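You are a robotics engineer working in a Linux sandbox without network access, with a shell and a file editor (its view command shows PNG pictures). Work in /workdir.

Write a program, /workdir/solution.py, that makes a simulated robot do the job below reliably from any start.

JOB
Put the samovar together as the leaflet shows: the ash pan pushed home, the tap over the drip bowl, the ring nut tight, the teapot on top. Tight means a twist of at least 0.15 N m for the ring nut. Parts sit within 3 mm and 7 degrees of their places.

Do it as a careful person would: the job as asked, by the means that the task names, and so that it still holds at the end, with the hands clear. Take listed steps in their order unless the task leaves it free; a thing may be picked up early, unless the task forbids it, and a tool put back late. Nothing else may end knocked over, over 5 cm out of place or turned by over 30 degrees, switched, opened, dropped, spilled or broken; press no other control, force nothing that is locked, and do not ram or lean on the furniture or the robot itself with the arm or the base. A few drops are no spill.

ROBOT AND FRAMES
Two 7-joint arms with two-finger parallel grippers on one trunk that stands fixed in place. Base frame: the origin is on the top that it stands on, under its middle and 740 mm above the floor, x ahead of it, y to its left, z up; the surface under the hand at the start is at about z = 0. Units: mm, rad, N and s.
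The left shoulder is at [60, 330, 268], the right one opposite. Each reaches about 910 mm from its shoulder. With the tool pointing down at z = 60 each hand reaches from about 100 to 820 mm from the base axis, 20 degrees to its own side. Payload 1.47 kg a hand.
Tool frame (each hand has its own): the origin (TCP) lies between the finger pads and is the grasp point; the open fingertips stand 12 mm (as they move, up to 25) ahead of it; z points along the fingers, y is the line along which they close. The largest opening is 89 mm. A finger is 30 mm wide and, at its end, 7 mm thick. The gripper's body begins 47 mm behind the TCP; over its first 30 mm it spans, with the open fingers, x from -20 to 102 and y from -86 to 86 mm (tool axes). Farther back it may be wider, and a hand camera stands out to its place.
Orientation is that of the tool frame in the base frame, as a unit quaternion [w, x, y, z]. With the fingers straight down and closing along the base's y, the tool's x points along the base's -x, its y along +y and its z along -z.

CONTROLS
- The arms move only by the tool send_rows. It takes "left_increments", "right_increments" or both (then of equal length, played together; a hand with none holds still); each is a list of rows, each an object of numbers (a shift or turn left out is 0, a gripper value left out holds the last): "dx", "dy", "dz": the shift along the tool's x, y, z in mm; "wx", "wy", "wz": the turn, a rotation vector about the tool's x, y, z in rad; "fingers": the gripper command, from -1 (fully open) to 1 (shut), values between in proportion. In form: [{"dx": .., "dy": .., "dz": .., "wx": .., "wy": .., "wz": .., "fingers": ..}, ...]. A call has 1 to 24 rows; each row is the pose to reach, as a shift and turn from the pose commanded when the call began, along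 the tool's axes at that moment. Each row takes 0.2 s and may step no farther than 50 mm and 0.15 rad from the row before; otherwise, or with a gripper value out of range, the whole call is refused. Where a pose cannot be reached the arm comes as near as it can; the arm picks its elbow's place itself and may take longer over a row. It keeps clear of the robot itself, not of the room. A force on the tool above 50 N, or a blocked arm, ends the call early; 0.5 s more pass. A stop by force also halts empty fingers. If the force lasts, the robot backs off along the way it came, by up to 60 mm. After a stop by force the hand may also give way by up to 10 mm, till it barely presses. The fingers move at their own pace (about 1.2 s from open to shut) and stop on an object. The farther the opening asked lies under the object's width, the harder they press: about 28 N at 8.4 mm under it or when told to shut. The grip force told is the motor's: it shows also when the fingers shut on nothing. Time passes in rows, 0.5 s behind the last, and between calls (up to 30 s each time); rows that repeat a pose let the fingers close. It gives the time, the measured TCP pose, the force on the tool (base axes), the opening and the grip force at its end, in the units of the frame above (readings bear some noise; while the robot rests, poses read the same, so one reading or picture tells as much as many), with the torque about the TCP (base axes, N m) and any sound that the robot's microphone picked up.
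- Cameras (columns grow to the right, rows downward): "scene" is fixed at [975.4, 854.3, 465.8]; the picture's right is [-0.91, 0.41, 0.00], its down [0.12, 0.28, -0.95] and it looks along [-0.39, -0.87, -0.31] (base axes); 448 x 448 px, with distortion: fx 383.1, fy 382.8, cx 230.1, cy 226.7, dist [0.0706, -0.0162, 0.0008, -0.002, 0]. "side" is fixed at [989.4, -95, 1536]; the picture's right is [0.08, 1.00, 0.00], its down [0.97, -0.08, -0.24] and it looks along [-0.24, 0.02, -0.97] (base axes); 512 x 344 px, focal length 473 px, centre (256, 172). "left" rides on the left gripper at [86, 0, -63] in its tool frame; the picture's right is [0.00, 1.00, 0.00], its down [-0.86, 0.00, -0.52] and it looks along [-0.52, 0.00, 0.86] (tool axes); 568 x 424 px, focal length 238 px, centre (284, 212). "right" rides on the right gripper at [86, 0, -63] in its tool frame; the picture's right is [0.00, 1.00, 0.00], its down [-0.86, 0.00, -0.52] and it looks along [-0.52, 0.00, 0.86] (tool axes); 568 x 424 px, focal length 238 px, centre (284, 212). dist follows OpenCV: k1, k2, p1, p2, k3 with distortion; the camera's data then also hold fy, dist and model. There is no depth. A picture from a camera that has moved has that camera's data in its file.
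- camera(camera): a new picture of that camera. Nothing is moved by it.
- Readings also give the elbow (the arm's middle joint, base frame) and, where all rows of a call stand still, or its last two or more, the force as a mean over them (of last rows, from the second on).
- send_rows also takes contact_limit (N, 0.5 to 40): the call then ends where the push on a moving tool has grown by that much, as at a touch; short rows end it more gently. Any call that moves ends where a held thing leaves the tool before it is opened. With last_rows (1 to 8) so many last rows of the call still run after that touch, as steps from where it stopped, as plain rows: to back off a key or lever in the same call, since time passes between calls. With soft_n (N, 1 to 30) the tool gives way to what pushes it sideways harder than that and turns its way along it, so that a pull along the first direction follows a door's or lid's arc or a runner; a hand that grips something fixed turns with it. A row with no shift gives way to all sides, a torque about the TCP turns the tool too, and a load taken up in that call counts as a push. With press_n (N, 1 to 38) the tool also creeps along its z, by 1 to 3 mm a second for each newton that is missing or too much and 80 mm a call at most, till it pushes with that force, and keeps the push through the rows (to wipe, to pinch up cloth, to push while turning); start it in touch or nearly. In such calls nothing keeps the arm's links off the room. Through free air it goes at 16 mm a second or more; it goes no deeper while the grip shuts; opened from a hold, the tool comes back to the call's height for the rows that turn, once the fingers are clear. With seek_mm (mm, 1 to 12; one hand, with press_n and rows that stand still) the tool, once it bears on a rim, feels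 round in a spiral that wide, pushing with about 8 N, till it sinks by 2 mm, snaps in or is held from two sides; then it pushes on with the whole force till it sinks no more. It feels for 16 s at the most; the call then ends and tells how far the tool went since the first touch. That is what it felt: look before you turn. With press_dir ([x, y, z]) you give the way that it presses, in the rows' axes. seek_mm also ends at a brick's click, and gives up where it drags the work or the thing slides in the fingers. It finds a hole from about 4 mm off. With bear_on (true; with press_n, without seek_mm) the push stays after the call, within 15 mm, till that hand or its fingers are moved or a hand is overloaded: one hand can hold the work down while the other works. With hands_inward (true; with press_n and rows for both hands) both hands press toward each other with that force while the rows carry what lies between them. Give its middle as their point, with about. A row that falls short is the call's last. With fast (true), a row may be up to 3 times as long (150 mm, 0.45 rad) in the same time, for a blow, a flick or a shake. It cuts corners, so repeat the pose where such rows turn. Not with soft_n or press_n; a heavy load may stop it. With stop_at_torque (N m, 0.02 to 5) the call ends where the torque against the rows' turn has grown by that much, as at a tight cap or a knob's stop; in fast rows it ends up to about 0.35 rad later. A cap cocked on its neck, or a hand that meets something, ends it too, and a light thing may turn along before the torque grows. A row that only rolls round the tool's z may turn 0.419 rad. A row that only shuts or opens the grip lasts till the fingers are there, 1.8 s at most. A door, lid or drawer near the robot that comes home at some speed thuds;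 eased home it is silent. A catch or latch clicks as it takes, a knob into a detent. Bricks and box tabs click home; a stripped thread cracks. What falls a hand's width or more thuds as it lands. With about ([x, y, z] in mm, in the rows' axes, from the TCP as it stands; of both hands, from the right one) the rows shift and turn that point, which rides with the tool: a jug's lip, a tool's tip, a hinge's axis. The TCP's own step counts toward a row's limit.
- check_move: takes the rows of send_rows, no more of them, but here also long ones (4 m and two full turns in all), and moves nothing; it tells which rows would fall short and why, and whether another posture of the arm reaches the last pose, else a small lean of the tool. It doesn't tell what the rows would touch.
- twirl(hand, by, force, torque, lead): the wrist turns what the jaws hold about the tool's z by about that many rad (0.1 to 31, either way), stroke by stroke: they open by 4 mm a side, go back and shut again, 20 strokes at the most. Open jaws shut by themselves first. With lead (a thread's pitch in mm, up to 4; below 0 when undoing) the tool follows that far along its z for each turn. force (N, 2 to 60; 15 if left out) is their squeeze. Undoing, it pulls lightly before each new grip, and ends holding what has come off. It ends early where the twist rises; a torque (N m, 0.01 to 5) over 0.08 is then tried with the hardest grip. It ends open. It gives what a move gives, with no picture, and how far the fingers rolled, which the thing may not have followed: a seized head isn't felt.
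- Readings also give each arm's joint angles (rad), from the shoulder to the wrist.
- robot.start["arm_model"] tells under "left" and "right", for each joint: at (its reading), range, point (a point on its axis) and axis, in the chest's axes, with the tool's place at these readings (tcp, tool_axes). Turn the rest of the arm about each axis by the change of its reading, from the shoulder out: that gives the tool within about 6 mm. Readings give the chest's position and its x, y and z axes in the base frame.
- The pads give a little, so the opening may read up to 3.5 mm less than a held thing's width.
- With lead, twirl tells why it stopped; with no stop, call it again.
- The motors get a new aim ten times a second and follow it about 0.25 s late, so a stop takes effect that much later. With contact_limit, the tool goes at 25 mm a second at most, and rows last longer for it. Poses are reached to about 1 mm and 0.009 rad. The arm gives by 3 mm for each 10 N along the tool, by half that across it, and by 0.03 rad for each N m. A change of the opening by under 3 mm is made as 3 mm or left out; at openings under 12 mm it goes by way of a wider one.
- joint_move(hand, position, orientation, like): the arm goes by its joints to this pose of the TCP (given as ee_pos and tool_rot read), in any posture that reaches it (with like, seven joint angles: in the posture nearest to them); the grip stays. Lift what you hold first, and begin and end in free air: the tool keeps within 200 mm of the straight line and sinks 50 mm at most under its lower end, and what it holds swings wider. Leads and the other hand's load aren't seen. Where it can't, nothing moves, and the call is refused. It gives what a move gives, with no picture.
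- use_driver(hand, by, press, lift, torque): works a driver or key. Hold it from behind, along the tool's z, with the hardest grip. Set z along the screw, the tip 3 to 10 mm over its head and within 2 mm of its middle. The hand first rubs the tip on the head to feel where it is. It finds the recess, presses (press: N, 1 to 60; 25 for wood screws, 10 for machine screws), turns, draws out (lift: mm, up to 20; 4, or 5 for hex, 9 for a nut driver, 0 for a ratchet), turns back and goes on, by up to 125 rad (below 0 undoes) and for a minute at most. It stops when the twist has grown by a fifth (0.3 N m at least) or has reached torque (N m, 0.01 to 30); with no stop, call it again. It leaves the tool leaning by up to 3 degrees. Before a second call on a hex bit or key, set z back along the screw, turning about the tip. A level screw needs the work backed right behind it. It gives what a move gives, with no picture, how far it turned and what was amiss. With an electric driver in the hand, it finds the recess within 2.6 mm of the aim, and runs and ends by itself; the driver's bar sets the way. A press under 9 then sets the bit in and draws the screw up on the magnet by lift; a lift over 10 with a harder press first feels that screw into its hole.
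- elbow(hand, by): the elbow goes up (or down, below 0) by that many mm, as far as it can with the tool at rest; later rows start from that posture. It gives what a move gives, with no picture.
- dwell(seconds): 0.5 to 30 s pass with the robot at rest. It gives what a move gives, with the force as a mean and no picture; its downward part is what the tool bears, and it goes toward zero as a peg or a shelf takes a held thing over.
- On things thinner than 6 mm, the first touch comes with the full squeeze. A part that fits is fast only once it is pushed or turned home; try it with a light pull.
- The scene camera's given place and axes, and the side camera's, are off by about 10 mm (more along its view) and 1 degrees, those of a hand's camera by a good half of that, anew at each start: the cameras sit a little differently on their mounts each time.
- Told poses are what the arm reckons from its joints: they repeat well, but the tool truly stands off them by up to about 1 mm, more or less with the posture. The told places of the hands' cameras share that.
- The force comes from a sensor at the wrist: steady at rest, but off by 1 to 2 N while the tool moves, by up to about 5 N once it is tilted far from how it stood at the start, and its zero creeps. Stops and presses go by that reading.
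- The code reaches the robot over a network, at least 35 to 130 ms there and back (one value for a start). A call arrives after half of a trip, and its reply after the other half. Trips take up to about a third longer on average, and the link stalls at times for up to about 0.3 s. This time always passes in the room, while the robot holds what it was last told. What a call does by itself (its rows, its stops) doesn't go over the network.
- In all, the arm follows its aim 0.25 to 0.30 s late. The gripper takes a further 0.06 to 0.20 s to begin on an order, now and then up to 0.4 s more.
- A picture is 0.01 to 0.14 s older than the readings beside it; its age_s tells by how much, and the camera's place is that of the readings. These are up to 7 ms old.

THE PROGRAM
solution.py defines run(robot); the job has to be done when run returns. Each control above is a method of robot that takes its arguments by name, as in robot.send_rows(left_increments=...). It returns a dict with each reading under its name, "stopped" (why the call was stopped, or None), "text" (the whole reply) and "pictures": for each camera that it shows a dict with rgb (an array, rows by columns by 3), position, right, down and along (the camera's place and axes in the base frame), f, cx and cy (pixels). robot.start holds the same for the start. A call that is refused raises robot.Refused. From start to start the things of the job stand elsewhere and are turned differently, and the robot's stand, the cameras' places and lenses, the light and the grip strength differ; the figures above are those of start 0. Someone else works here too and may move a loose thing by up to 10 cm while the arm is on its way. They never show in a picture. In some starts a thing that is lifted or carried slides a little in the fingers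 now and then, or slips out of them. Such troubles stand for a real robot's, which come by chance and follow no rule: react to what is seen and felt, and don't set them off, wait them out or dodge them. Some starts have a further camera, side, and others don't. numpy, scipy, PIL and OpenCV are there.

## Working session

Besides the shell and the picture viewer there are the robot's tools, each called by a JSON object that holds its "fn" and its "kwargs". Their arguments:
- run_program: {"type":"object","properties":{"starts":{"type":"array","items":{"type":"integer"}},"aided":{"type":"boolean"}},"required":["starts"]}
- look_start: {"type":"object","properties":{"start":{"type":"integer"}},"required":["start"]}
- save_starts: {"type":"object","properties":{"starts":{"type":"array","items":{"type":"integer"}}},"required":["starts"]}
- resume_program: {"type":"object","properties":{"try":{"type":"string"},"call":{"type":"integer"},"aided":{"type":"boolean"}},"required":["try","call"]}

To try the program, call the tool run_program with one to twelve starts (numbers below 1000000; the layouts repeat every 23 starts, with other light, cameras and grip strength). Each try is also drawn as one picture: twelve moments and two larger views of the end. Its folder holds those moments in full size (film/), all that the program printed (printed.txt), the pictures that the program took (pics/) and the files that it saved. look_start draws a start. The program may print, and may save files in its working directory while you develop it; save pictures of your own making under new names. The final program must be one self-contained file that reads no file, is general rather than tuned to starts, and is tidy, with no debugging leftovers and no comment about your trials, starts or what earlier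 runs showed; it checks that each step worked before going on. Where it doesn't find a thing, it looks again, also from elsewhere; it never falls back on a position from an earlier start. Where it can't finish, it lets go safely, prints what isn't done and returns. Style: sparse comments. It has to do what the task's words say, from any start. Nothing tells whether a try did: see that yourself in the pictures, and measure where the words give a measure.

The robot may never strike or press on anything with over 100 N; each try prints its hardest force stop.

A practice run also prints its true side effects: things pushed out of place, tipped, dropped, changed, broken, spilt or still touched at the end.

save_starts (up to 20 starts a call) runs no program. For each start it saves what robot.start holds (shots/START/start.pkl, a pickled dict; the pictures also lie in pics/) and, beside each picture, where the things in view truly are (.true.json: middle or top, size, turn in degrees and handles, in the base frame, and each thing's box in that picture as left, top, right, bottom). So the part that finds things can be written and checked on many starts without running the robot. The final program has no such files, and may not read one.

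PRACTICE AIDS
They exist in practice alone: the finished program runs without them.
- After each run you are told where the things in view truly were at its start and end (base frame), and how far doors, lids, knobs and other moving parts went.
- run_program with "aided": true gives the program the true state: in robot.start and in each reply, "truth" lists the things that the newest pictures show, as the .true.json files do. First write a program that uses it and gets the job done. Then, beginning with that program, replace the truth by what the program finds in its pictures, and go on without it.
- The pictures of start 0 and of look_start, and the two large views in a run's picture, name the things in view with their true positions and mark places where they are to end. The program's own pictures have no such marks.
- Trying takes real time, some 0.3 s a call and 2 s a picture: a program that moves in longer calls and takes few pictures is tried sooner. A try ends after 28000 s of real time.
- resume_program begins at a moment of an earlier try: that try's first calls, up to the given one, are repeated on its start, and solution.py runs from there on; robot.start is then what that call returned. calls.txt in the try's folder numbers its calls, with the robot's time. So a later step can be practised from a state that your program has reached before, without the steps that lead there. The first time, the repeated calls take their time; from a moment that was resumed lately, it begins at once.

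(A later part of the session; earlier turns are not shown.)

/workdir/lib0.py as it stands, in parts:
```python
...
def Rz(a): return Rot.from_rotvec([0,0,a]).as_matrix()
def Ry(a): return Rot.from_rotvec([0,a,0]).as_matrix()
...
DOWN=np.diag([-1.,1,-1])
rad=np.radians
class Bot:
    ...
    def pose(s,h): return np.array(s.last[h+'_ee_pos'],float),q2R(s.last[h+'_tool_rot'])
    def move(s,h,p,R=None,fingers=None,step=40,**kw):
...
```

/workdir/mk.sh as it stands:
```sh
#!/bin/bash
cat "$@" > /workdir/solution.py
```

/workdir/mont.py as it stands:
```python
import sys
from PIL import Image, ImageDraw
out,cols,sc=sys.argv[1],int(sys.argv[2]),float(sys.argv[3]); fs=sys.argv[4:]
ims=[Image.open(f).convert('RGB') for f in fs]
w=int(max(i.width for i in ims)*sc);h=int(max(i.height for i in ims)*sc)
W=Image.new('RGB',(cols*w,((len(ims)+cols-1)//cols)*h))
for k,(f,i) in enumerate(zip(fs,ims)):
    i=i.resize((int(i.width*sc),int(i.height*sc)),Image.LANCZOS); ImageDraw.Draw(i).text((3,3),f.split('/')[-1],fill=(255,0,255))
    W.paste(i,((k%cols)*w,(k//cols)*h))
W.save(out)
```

View /workdir/v/a.png

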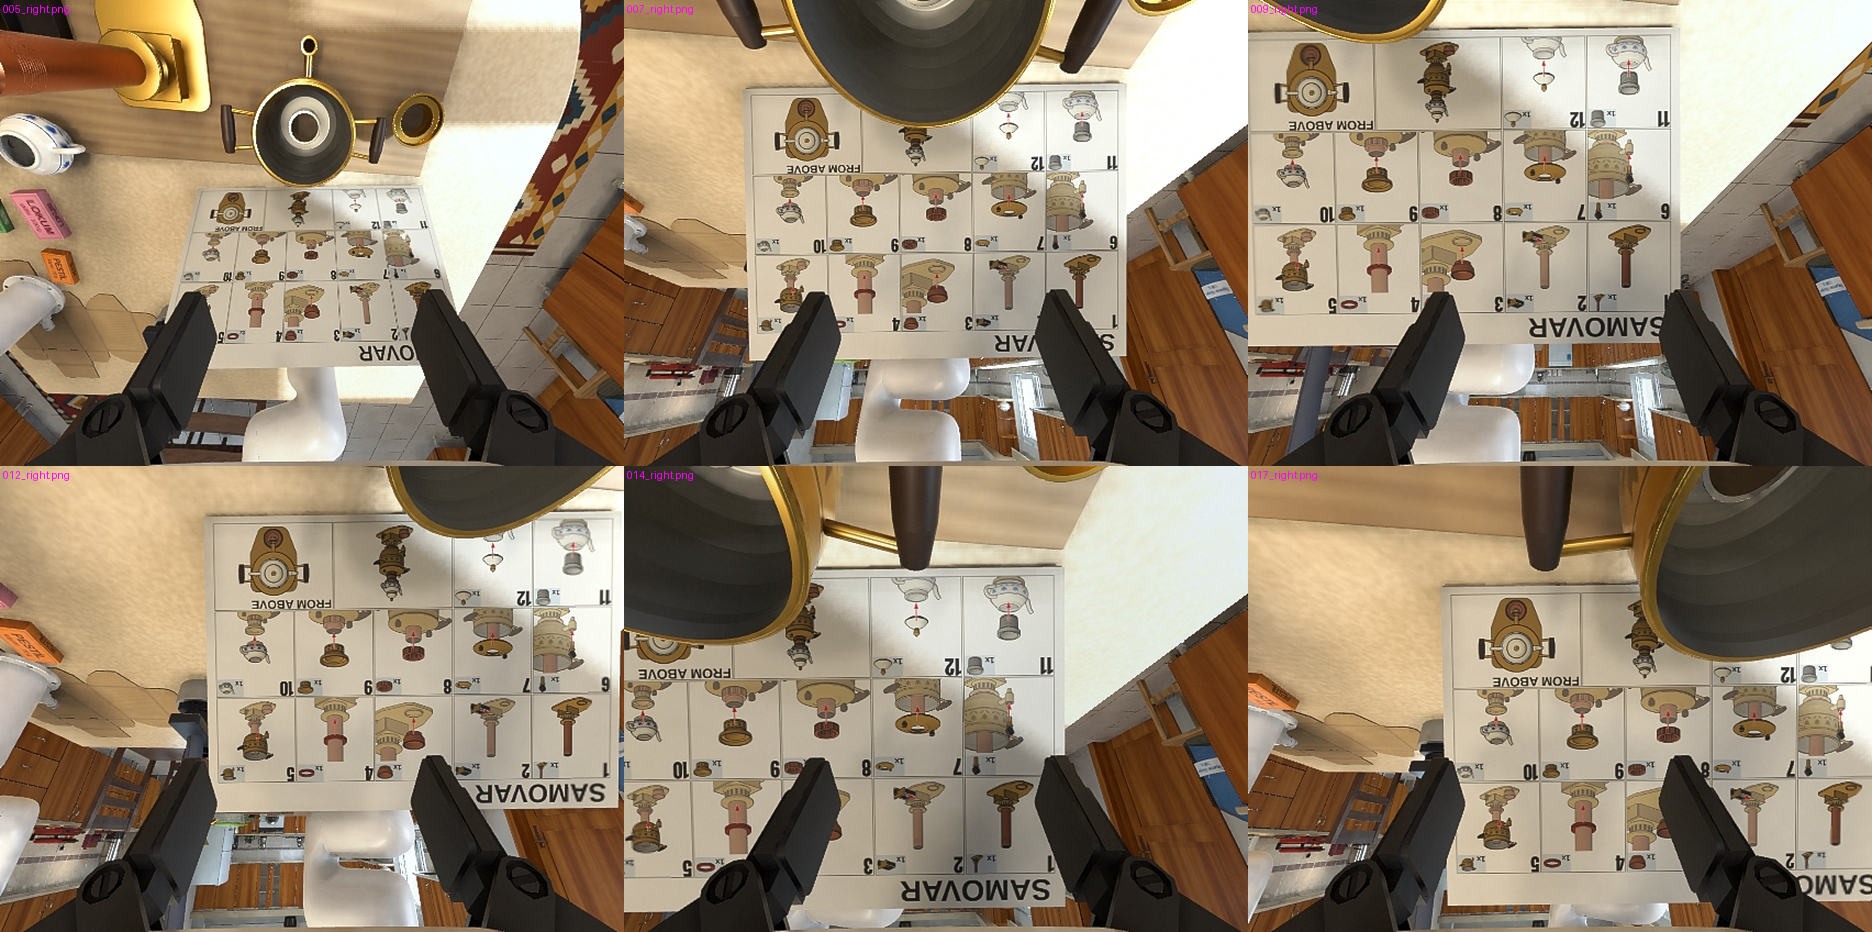

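```bash
cd /workdir; python3 -c "
from PIL import Image
im=Image.open('runs/003_start0/pics/009_right.png').convert('RGB').crop((0,20,400,320)).rotate(180).resize((1800,1350),Image.LANCZOS); im.save('v/a.png')"
```

```text
(no output)
```

View /workdir/v/a.png

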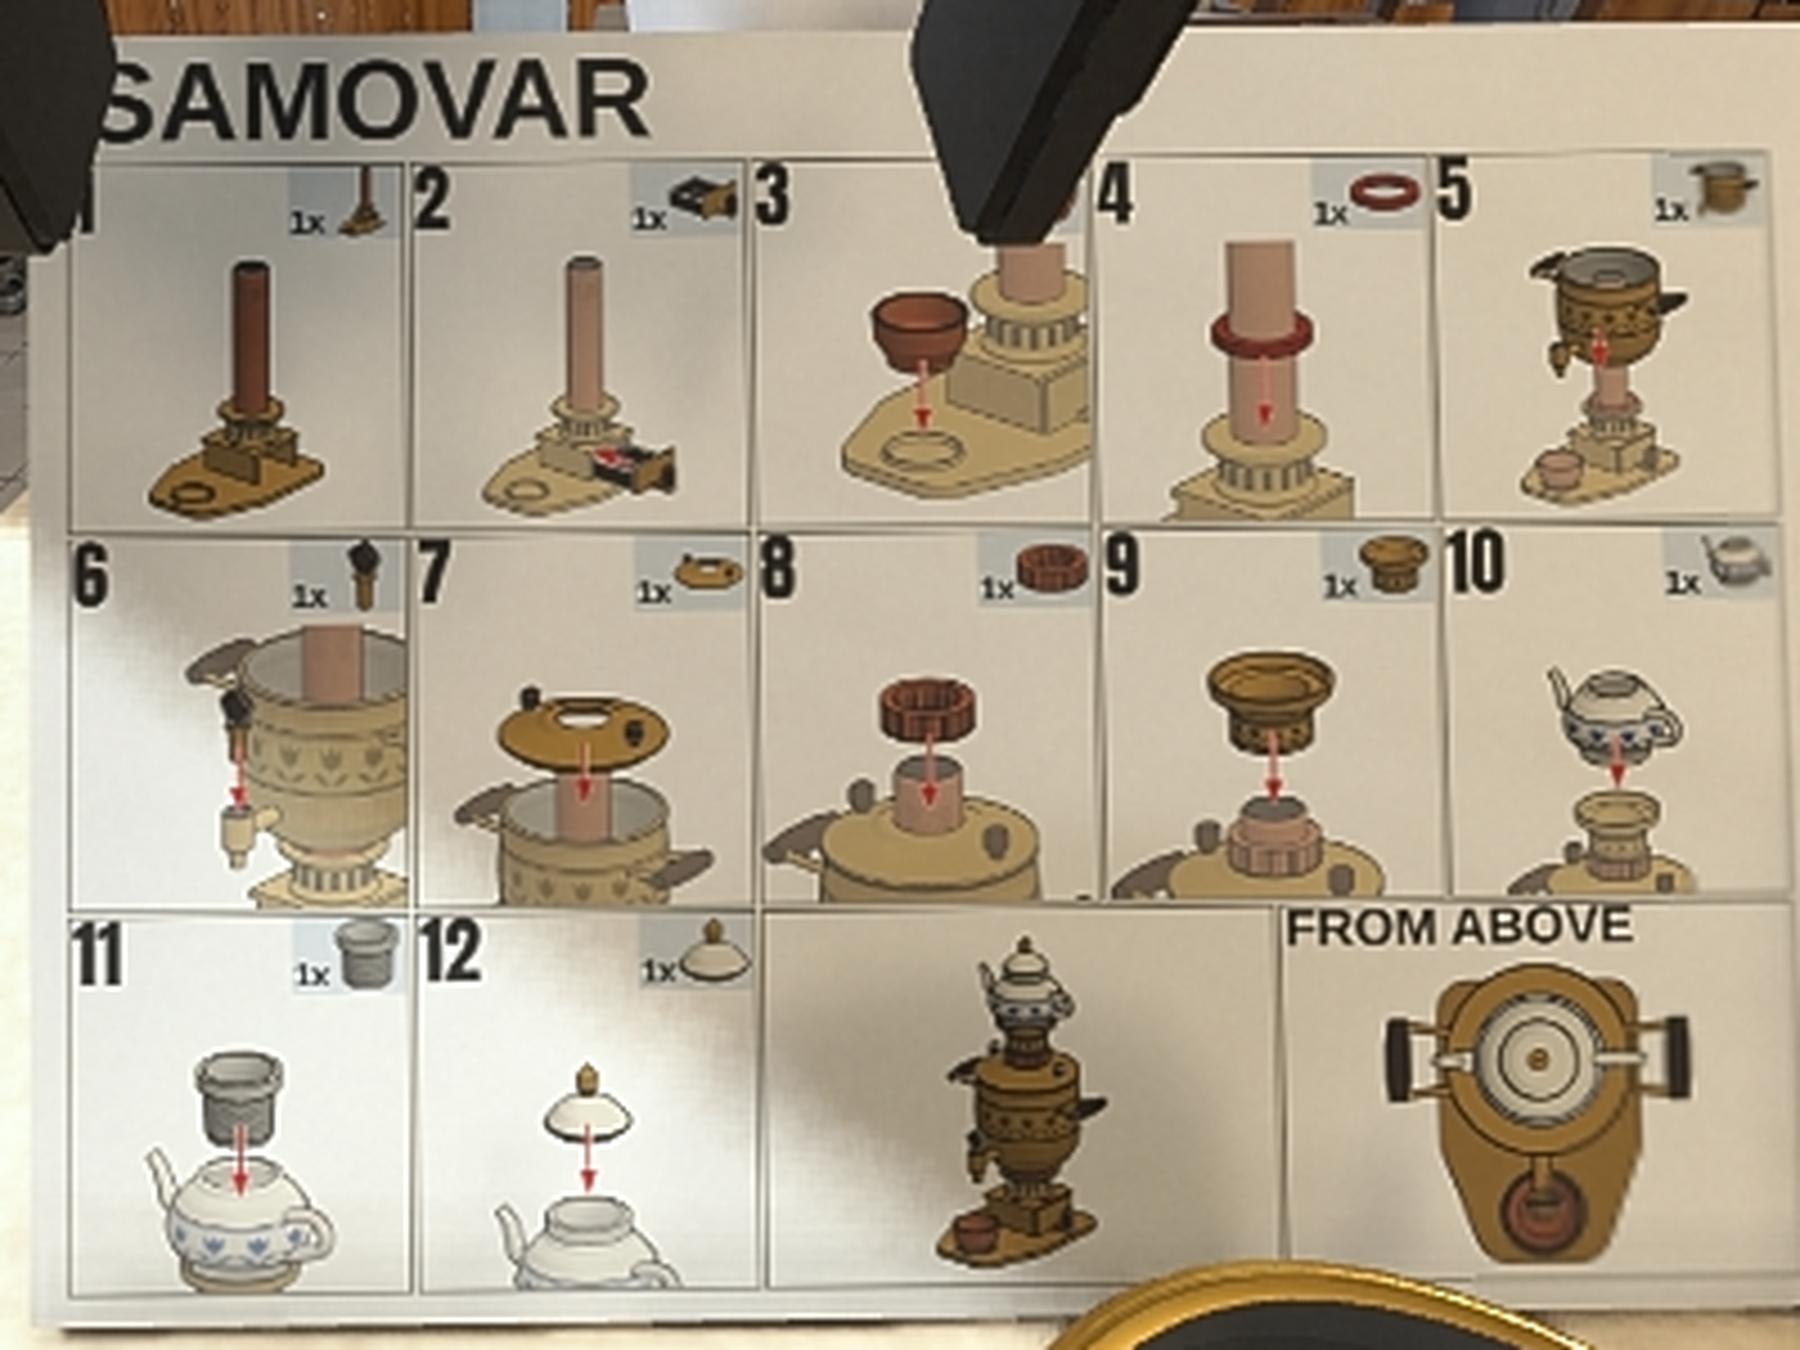

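```bash
cd /workdir; cat >> lib0.py <<'EOF'
CAMP=np.array([86.,0,-63]); CAMR=np.array([[0,-0.8558,-0.5173],[1,0,0],[0,-0.5173,0.8558]])
SH={'left':np.array([60.,330,268]),'right':np.array([60.,-330,268])}
LOG=[]
def snap(b,h,tag,cam=None):
    r=b.r.camera(camera=cam or h); pc=dict(r['pictures'][cam or h]); 
    LOG.append(dict(tag=tag,hand=h,pic=pc,pose=b.pose(h),last={k:v for k,v in b.last.items() if k not in('pictures','truth')},truth=r.get('truth')))
    pickle.dump(LOG,open('log.pkl','wb'))
def look(b,h,target,dist,az,el):
    # camera at dist from the target, looking along azimuth az, el below the horizon
    R=Rz(rad(az))@Ry(rad(el-58.85))@DOWN
    c=np.array(target,float)-dist*(R@CAMR[:,2])
    return c-R@CAMP,R
def truth(robot):
    return {t['name']:t for t in robot.start['truth']}
EOF
cat > e1.py <<'EOF'
def run(robot):
    b=Bot(robot)
    print(type(robot.start['truth']), str(robot.start['truth'])[:300])
    T=truth(robot)
    def go(h,p,R,tag):
        b.move(h,p,R); robot.dwell(seconds=0.5); b.last=robot.dwell(seconds=0.5); snap(b,h,tag)
    def hop(h,p,R,tag,z=330):
        p0,R0=b.cmd[h]
        b.move(h,[p0[0],p0[1],max(z,p0[2])]); b.move(h,[p[0],p[1],max(z,p[2])],R); go(h,p,R,tag)
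    for az,el,d in ((0,90,300),(-50,70,280),(50,70,280),(0,55,300),(-100,90,260),(30,100,260)):
        go('left',*look(b,'left',[500,250,12],d,az,el),'cal')
    for n,views in (('small teapot',((0,85,190),(-10,35,210),(-70,40,220))),('tank lid',((0,85,170),(0,35,190))),('teapot lid',((0,80,150),(0,35,170))),('drip bowl',((-20,75,150),(-10,35,170))),('ash pan',((-30,80,170),(-60,40,190)))):
        for az,el,d in views:
            hop('left',*look(b,'left',T[n]['centre'],d,az,el),n,z=170)
    hop('left',*look(b,'left',[560,-75,50],230,-85,40),'base',z=170)
    b.move('left',[450,250,330],DOWN)
    for az,el,d in ((0,90,400),(-50,70,380),(50,70,380),(0,55,480),(-100,90,360),(30,100,360)):
        go('right',*look(b,'right',[580,-350,12],d,az,el),'cal')
    for n,views in (('samovar tank',((0,90,260),(90,50,280),(150,50,260))),('samovar crown',((0,88,170),(60,40,200))),('ring nut',((0,85,140),(20,40,170))),('sealing ring',((0,80,140),(20,40,170))),('tap key',((30,70,170),(50,35,170))),):
        for az,el,d in views:
            hop('right',*look(b,'right',T[n]['centre'],d,az,el),n,z=220)
    hop('right',*look(b,'right',[560,-75,250],170,20,85),'chimney',z=330)
    hop('right',*look(b,'right',[560,-75,240],190,40,35),'chimney',z=330)
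EOF
./mk.sh lib0.py e1.py
```

```text
(no output)
```

{"fn": "run_program", "kwargs": {"starts": [17], "aided": true}}

```text
start 17: the program ran to its end; ended at 214 s after 199 calls; force stops 0; side effects: none; picture: runs/004_start17/film.png
truly, at the start (base frame, mm): samovar base middle [593.0, -75.0, 140.0], turned 90.0 degrees; ash pan middle [596.0, 71.0, 29.0], turned -113.0 degrees; drip bowl middle [735.0, 203.0, 28.0], turned -149.0 degrees; sealing ring middle [731.0, -460.0, 16.0], turned -60.0 degrees; samovar tank middle [513.0, -290.0, 71.0], turned 90.0 degrees; tap key middle [725.0, -144.0, 38.0], turned -46.0 degrees; tank lid middle [490.0, 280.0, 27.0], turned 90.0 degrees; samovar crown middle [479.0, -486.0, 32.0], turned -153.0 degrees; small teapot middle [480.0, 111.0, 45.0], turned 90.0 degrees; tea infuser middle [739.0, -29.0, 35.0], turned 12.0 degrees; teapot lid middle [692.0, 341.0, 34.0], turned 174.0 degrees; ring nut middle [638.0, -493.0, 21.0], turned -59.0 degrees; samovar leaflet middle [262.0, -331.0, 133.0], turned 85.0 degrees; turkish delight box middle [286.0, 210.0, 11.0], turned -174.0 degrees; dried mint box middle [280.0, 310.0, 9.0], turned 175.0 degrees
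truly, at the end (base frame, mm): samovar base middle [593.0, -75.0, 140.0], turned 90.0 degrees; ash pan middle [596.0, 71.0, 29.0], turned -113.0 degrees; drip bowl middle [735.0, 203.0, 28.0], turned -149.0 degrees; sealing ring middle [731.0, -460.0, 16.0], turned -60.0 degrees; samovar tank middle [513.0, -290.0, 71.0], turned 90.0 degrees; tap key middle [725.0, -144.0, 38.0], turned -46.0 degrees; tank lid middle [490.0, 280.0, 27.0], turned 90.0 degrees; samovar crown middle [479.0, -486.0, 32.0], turned -153.0 degrees; small teapot middle [480.0, 111.0, 45.0], turned 90.0 degrees; tea infuser middle [739.0, -29.0, 35.0], turned 12.0 degrees; teapot lid middle [692.0, 341.0, 34.0], turned 174.0 degrees; ring nut middle [638.0, -493.0, 21.0], turned -59.0 degrees; samovar board middle [580.0, -75.0, 14.0], turned 90.0 degrees; samovar leaflet middle [308.0, -274.0, 133.0], turned 93.0 degrees; turkish delight box middle [286.0, 210.0, 11.0], turned -174.0 degrees; dried mint box middle [280.0, 310.0, 9.0], turned 175.0 degrees
0, 0.0001], [0.0, 1.0, -0.0001], [-0.0001, 0.0001, 1.0]]
hardest press of base, trunk or arm so far: 53 N
stops so far: 7
STOP stopped in row 3 (right hand): the arm was blocked (upper arm on something outside); the commanded pose is now the measured one
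short right [ 702. -171.  220.] [ 719. -239.  210.] position: [-0.1, -0.1, 268.0]
chest axes: [[1.0, -0.0002, 0.0], [0.0002, 1.0, -0.0002], [0.0, 0.0002, 1.0]]
hardest press of base, trunk or arm so far: 53 N
stops so far: 8
stopped in row 3 (right hand): the arm was blocked (upper arm on something outside); the commanded pose is now the measured one
STOP stopped in row 3 (right hand): the arm was blocked (upper arm on something outside); the commanded pose is now the measured one
short right [ 702. -171.  113.] [ 718. -230.  208.] to 50 N
chest position: [-0.1, -0.1, 268.0]
chest axes: [[1.0, 0.0, 0.0], [0.0, 1.0, 0.0], [0.0, 0.0, 1.0]]
hardest press of base, trunk or arm so far: 53 N
stops so far: 9
stopped in row 3 (right hand): the arm was blocked (upper arm on something outside); the commanded pose is now the measured one
short right [ 718. -230.  330.] [ 718. -232.  228.]  joint 7 at its end (1 is at the shoulder); short by 11.0 mm and 0.0 rad)
right joints allow a turn about the tool's z of: [6.109, 0.0]
chest position: [-0.1, -0.1, 268.0]
chest axes: [[1.0, 0.0, 0.0], [0.0, 1.0, 0.0], [0.0, 0.0, 1.0]]
hardest press of base, trunk or arm so far: 53 N
stops so far: 9
short right [593. -63. 330.] [ 662. -158.  273.] at its end (1 is at the shoulder); short by 15.0 mm and 0.035 rad)
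right joints allow a turn about the tool's z of: [5.934, 0.0]
chest position: [-0.1, -0.1, 268.0]
chest axes: [[1.0, 0.0001, 0.0], [-0.0001, 1.0, 0.0], [0.0, 0.0, 1.0]]
hardest press of base, trunk or arm so far: 53 N
stops so far: 9
short right [593. -63. 325.] [ 659. -155.  273.] joint 1 at its end (1 is at the shoulder); short by 28.0 mm and 0.07 rad)
right joints allow a turn about the tool's z of: [5.934, 0.0]
chest position: [-0.1, -0.1, 268.0]
chest axes: [[1.0, 0.0, 0.0], [0.0, 1.0, 0.0], [0.0, 0.0, 1.0]]
hardest press of base, trunk or arm so far: 53 N
stops so far: 9
short right [ 659. -155.  330.] [ 657. -157.  282.]  joint 1 at its end (1 is at the shoulder); short by 20.0 mm and 0.0 rad)
right joints allow a turn about the tool's z of: [5.934, 0.0]
chest position: [-0.1, -0.1, 268.0]
chest axes: [[1.0, 0.0, 0.0], [0.0, 1.0, 0.0], [0.0, 0.0, 1.0]]
hardest press of base, trunk or arm so far: 53 N
stops so far: 9
```

```bash
cd /workdir; head -c 3500 runs/004_start17/printed.txt
```

```text
<class 'list'> [{'name': 'samovar base', 'centre': [593.0, -75.0, 140.0], 'size': [140.0, 195.0, 256.0], 'yaw': 90.0, 'tilt': 0, 'foot_top_z': [12.0, 268.0]}, {'name': 'ash pan', 'centre': [596.0, 71.0, 29.0], 'size': [99.0, 68.0, 34.0], 'yaw': -113.0, 'tilt': 0, 'foot_top_z': [12.0, 46.0]}, {'name': 'drip bowl', 
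short left [493. 210. 174.] [472. 221. 181.] 
right_grasp_force: 0.0
right_joint angles: [1.093, -0.738, -0.421, 2.142, -0.281, 1.688, -2.403]
right_elbow: [4.1, -484.1, 516.9]
left joints allow a turn about the tool's z of: [0.0, -6.109]
chest position: [-0.1, -0.1, 268.0]
chest axes: [[1.0, -0.0001, 0.0], [0.0001, 1.0, 0.0], [0.0, 0.0, 1.0]]
short left [457. 174. 170.] [453. 170. 170.] h: 88.8
right_grasp_force: 0.0
right_joint angles: [1.091, -0.738, -0.421, 2.142, -0.281, 1.688, -2.403]
right_elbow: [4.0, -484.1, 517.1]
left joints allow a turn about the tool's z of: [0.0, -6.109]
chest position: [-0.1, -0.1, 268.0]
chest axes: [[1.0, 0.0, 0.0], [0.0, 1.0, 0.0], [0.0, 0.0, 1.0]]
short left [457. 174. 155.] [453. 170. 170.] h: 88.8
right_grasp_force: 0.1
right_joint angles: [1.091, -0.738, -0.421, 2.142, -0.281, 1.688, -2.403]
right_elbow: [4.0, -484.1, 517.1]
left joints allow a turn about the tool's z of: [0.0, -6.109]
chest position: [-0.1, -0.1, 268.0]
chest axes: [[1.0, 0.0, 0.0], [0.0, 1.0, 0.0], [0.0, 0.0, 1.0]]
short left [723. 341. 170.] [691. 334. 170.]  88.8
right_grasp_force: 0.2
right_joint angles: [1.091, -0.738, -0.421, 2.142, -0.281, 1.688, -2.403]
right_elbow: [4.0, -483.1, 516.9]
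left joints allow a turn about the tool's z of: [0.175, -5.934]
chest position: [-0.1, -0.1, 268.0]
chest axes: [[1.0, 0.0, 0.0], [0.0, 1.0, 0.0], [0.0, 0.0, 1.0]]
short left [723. 341.  92.] [692. 334. 165.]  88.8
right_grasp_force: 0.0
right_joint angles: [1.091, -0.738, -0.421, 2.142, -0.281, 1.688, -2.403]
right_elbow: [4.0, -483.1, 516.9]
left joints allow a turn about the tool's z of: [0.175, -5.934]
chest position: [-0.1, -0.1, 268.0]
chest axes: [[1.0, 0.0, 0.0], [0.0, 1.0, 0.0], [0.0, 0.0, 1.0]]
short left [760. 194. 170.] [733. 232. 170.] 
right_grasp_force: 0.0
right_joint angles: [1.091, -0.738, -0.421, 2.142, -0.281, 1.688, -2.403]
right_elbow: [3.9, -484.2, 517.2]
left joints allow a turn about the tool's z of: [0.0, -6.109]
chest position: [-0.1, -0.2, 268.0]
chest axes: [[1.0, -0.0001, 0.0], [0.0001, 1.0, 0.0], [0.0, 0.0, 1.0]]
short left [760. 194.  88.] [733. 231. 166.] th: 88.8
right_grasp_force: 0.1
right_joint angles: [1.091, -0.74, -0.421, 2.143, -0.281, 1.688, -2.403]
right_elbow: [3.9, -484.2, 517.2]
left joints allow a turn about the tool's z of: [0.0, -6.109]
chest position: [-0.1, -0.1, 268.0]
chest axes: [[1.0, 0.0, 0.0], [0.0, 1.0, 0.0], [0.0, 0.0, 1.0]]
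short left [620.  57. 170.] [625.  68. 171.] 
right_grasp_force: 0.1
right_joint angles: [1.091, -0.738, -0.421, 2.142, -0.281, 1.688, -2.403]
right_elbow: [3.9, -484.2, 517.2]
left joints allow a turn about the tool's z of: [0.0, -6.109]
chest position: [-0.1, -0.2, 268.0]
chest axes: [[1.0, -0.0001, 0.0], [0.0001, 1.0, 0.0], [0.0, 0.0, 1.0]]
short left [620.  57. 170.] [619.  58. 109.] th: 88.8
right_grasp_force: 0.0
right_joint angles: [1.091, -0.74, -0.421, 2.143, -0.281, 1.688, -2.403]
right_elbow: [3.9, -484.2, 517.2]
left joints allow a turn about the tool's z of: [0.0, -6.109]
chest position: [-0.1, -0.1, 268.0]
chest axes: [[1.0, 0.0, 0.0], [0.0, 1.0, 0.0], [0.0, 0.0, 1.0]]
short left [554.  -1. 170.] [572. 101. 170.] th: 88.8
right_grasp_forc
```

View /workdir/runs/004_start17/film.png

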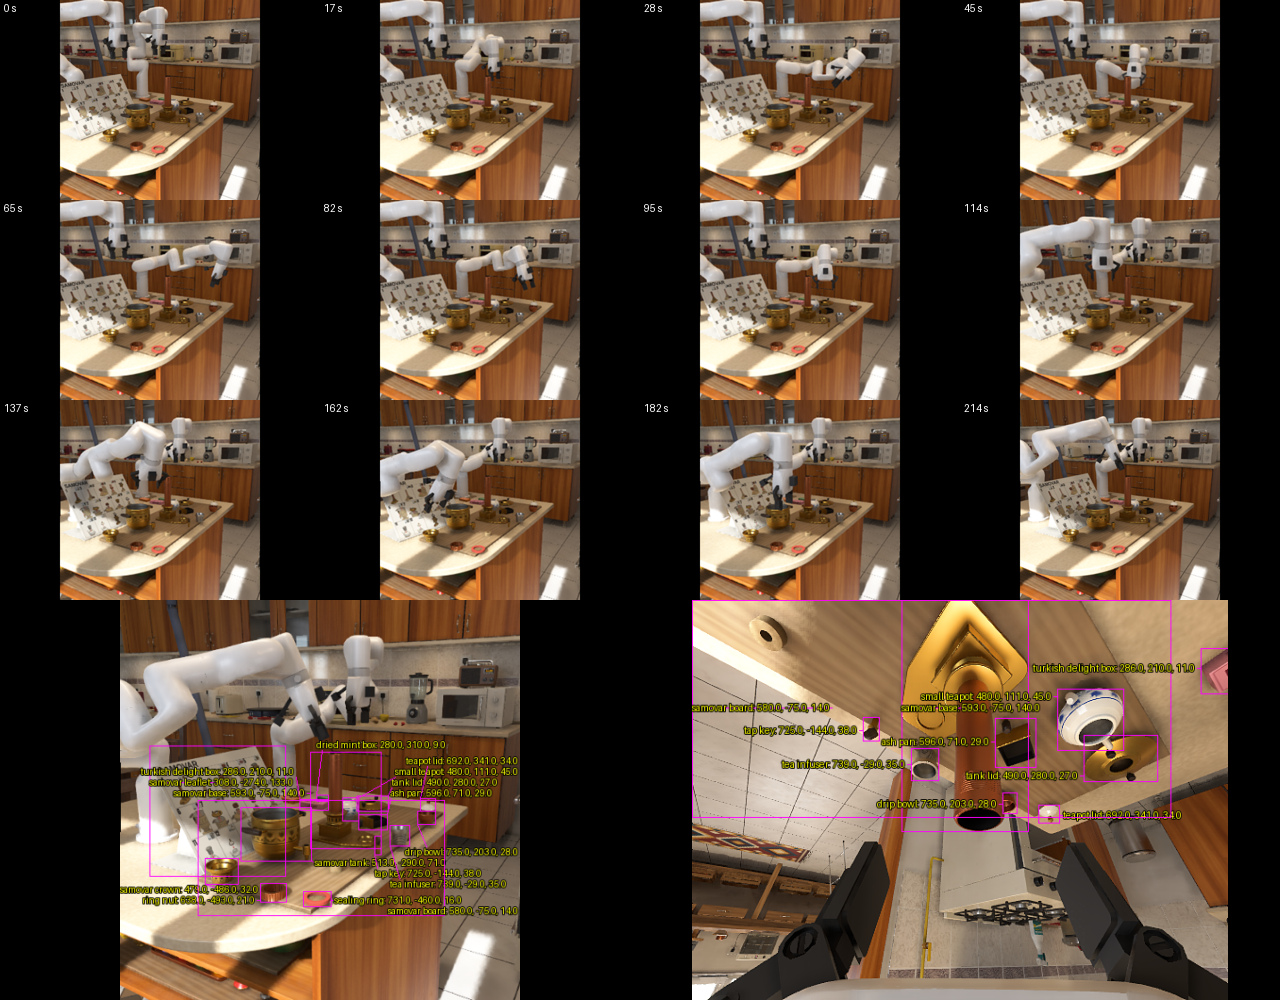

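```bash
cd /workdir; python3 -c "
import pickle,numpy as np
from PIL import Image
L=pickle.load(open('runs/004_start17/log.pkl','rb'))
import os; os.makedirs('d4',exist_ok=True)
for i,l in enumerate(L):
    print(i,l['tag'],l['hand'],l['pose'][0],l['last'][l['hand']+'_joint angles']); Image.fromarray(l['pic']['rgb']).save(f'd4/{i:02d}.png')
"; python3 mont.py v/a.png 3 1.1 d4/0[6-9].png d4/1[0-7].png; python3 mont.py v/b.png 3 1.1 d4/2[4-9].png d4/3*.png
```

```text
0 cal left [540.9 250.2 213.9] [0.23, 0.557, -0.147, 1.314, 0.126, 1.819, -3.056]
1 cal left [485.5 268.4 196.8] [-1.107, 1.086, 1.808, 2.0, -1.019, 1.756, -3.063]
2 cal left [485.3 231.8 197.4] [-1.272, 0.864, 1.724, 2.082, -0.681, 1.337, -1.524]
3 cal left [418.5 249.8 200.8] [-1.508, 1.058, 2.039, 2.416, -0.955, 1.429, -2.14]
4 cal left [471.8 221.5 181.1] [-0.63, 1.682, 2.086, 2.007, -1.55, 2.48, -3.06]
5 cal left [558.7 284.1 164.1] [-0.637, 1.733, 2.142, 1.129, -1.21, 2.34, -1.796]
6 small teapot left [512.8 111.3 139.4] [-0.384, 1.721, 2.037, 1.419, -1.34, 2.227, -1.948]
7 small teapot left [413.1 122.8 143.1] [-0.963, 1.716, 1.925, 2.611, -1.761, 1.815, -1.773]
8 small teapot left [453.2 170.1 170.2] [-1.0, 2.051, 2.108, 2.388, -1.587, 1.95, -3.058]
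9 tank lid left [524.8 279.1 101.5] [-0.838, 1.581, 1.773, 1.6, -1.218, 2.087, -2.257]
10 tank lid left [439.2 279.9 112.7] [-1.588, 1.703, 1.799, 2.745, -1.787, 1.6, -2.03]
11 teapot lid left [692.1 333.3 164.8] [-0.194, 1.332, 1.595, 0.367, -1.449, 2.082, -2.941]
12 teapot lid left [657.3 340.9 108.3] [-1.201, 1.559, 1.676, 1.988, -1.813, 1.367, -2.337]
13 drip bowl left [733.2 230.8 165.5] [-0.065, 1.33, 1.564, 0.429, -1.477, 1.89, -3.032]
14 drip bowl left [699.7 208.6 102.7] [-0.841, 1.499, 1.613, 1.759, -1.778, 1.297, -2.361]
15 ash pan left [619.1  58.4 107.4] [0.272, 1.401, 1.457, 0.375, -1.351, 2.054, -3.004]
16 ash pan left [573.3 108.5 119.8] [-0.836, 1.665, 1.782, 1.988, -1.606, 1.48, -3.044]
17 base left [571.2 100.1 169.4] [-0.775, 1.644, 1.899, 1.939, -1.552, 1.58, -3.054]
18 cal right [ 583.  -334.4  322.3] [2.923, -1.047, -1.716, 0.36, -1.11, 2.471, -2.88]
19 cal right [ 542.9 -305.5  290.7] [2.051, -1.129, -1.25, 1.621, -0.894, 1.845, -1.552]
20 cal right [ 543.1 -380.1  295.9] [2.213, -1.374, -0.995, 1.538, -1.356, 2.332, -3.067]
21 cal right [ 519.6 -374.   307.3] [2.128, -1.354, -0.97, 1.646, -1.267, 2.285, -2.915]
22 cal right [ 572.8 -390.2  273.2] [1.815, -1.529, -1.115, 1.709, -1.009, 1.676, -0.855]
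23 cal right [ 607.5 -354.4  268.8] [2.751, -1.232, -1.415, 0.344, -1.058, 2.374, -2.072]
24 samovar tank right [ 553.8 -290.8  233.2] [2.546, -1.316, -1.332, 1.091, -1.059, 2.339, -2.379]
25 samovar tank right [ 535.  -329.7  243.8] [2.227, -1.386, -1.136, 1.59, -1.213, 2.206, -3.056]
26 samovar tank right [ 523.  -332.   276.7] [2.253, -1.408, -1.019, 1.59, -1.244, 2.314, -3.042]
27 samovar crown right [ 518.8 -486.5  182.6] [2.098, -1.454, -1.262, 1.363, -1.293, 2.365, -2.67]
28 samovar crown right [ 489.6 -505.2  219.1] [1.963, -1.791, -0.81, 1.749, -1.541, 2.487, -3.06]
29 ring nut right [ 609.4 -498.7  186.8] [2.335, -1.415, -1.253, 0.984, -1.529, 2.269, -3.065]
30 ring nut right [ 610.3 -502.   197.3] [1.784, -1.669, -1.121, 1.794, -1.585, 1.756, -3.063]
31 sealing ring right [ 682.5 -482.9  212.7] [2.309, -1.384, -1.253, 1.037, -1.529, 1.965, -3.06]
32 sealing ring right [ 695.8 -474.5  152.6] [2.065, -1.553, -1.297, 1.438, -1.587, 1.641, -3.06]
33 tap key right [ 721.9 -257.   194.1] [2.791, -1.363, -1.344, 0.838, -1.564, 1.93, -3.06]
34 tap key right [ 718.2 -230.3  208.3] [2.637, -1.37, -1.326, 1.121, -1.504, 1.787, -3.049]
35 chimney right [ 658.6 -155.3  273. ] [3.065, -1.11, -1.651, 0.627, -1.194, 2.044, -3.004]
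36 chimney right [ 521.  -108.5  326.5] [2.155, -1.147, -1.089, 2.007, -1.166, 1.41, -2.656]
```

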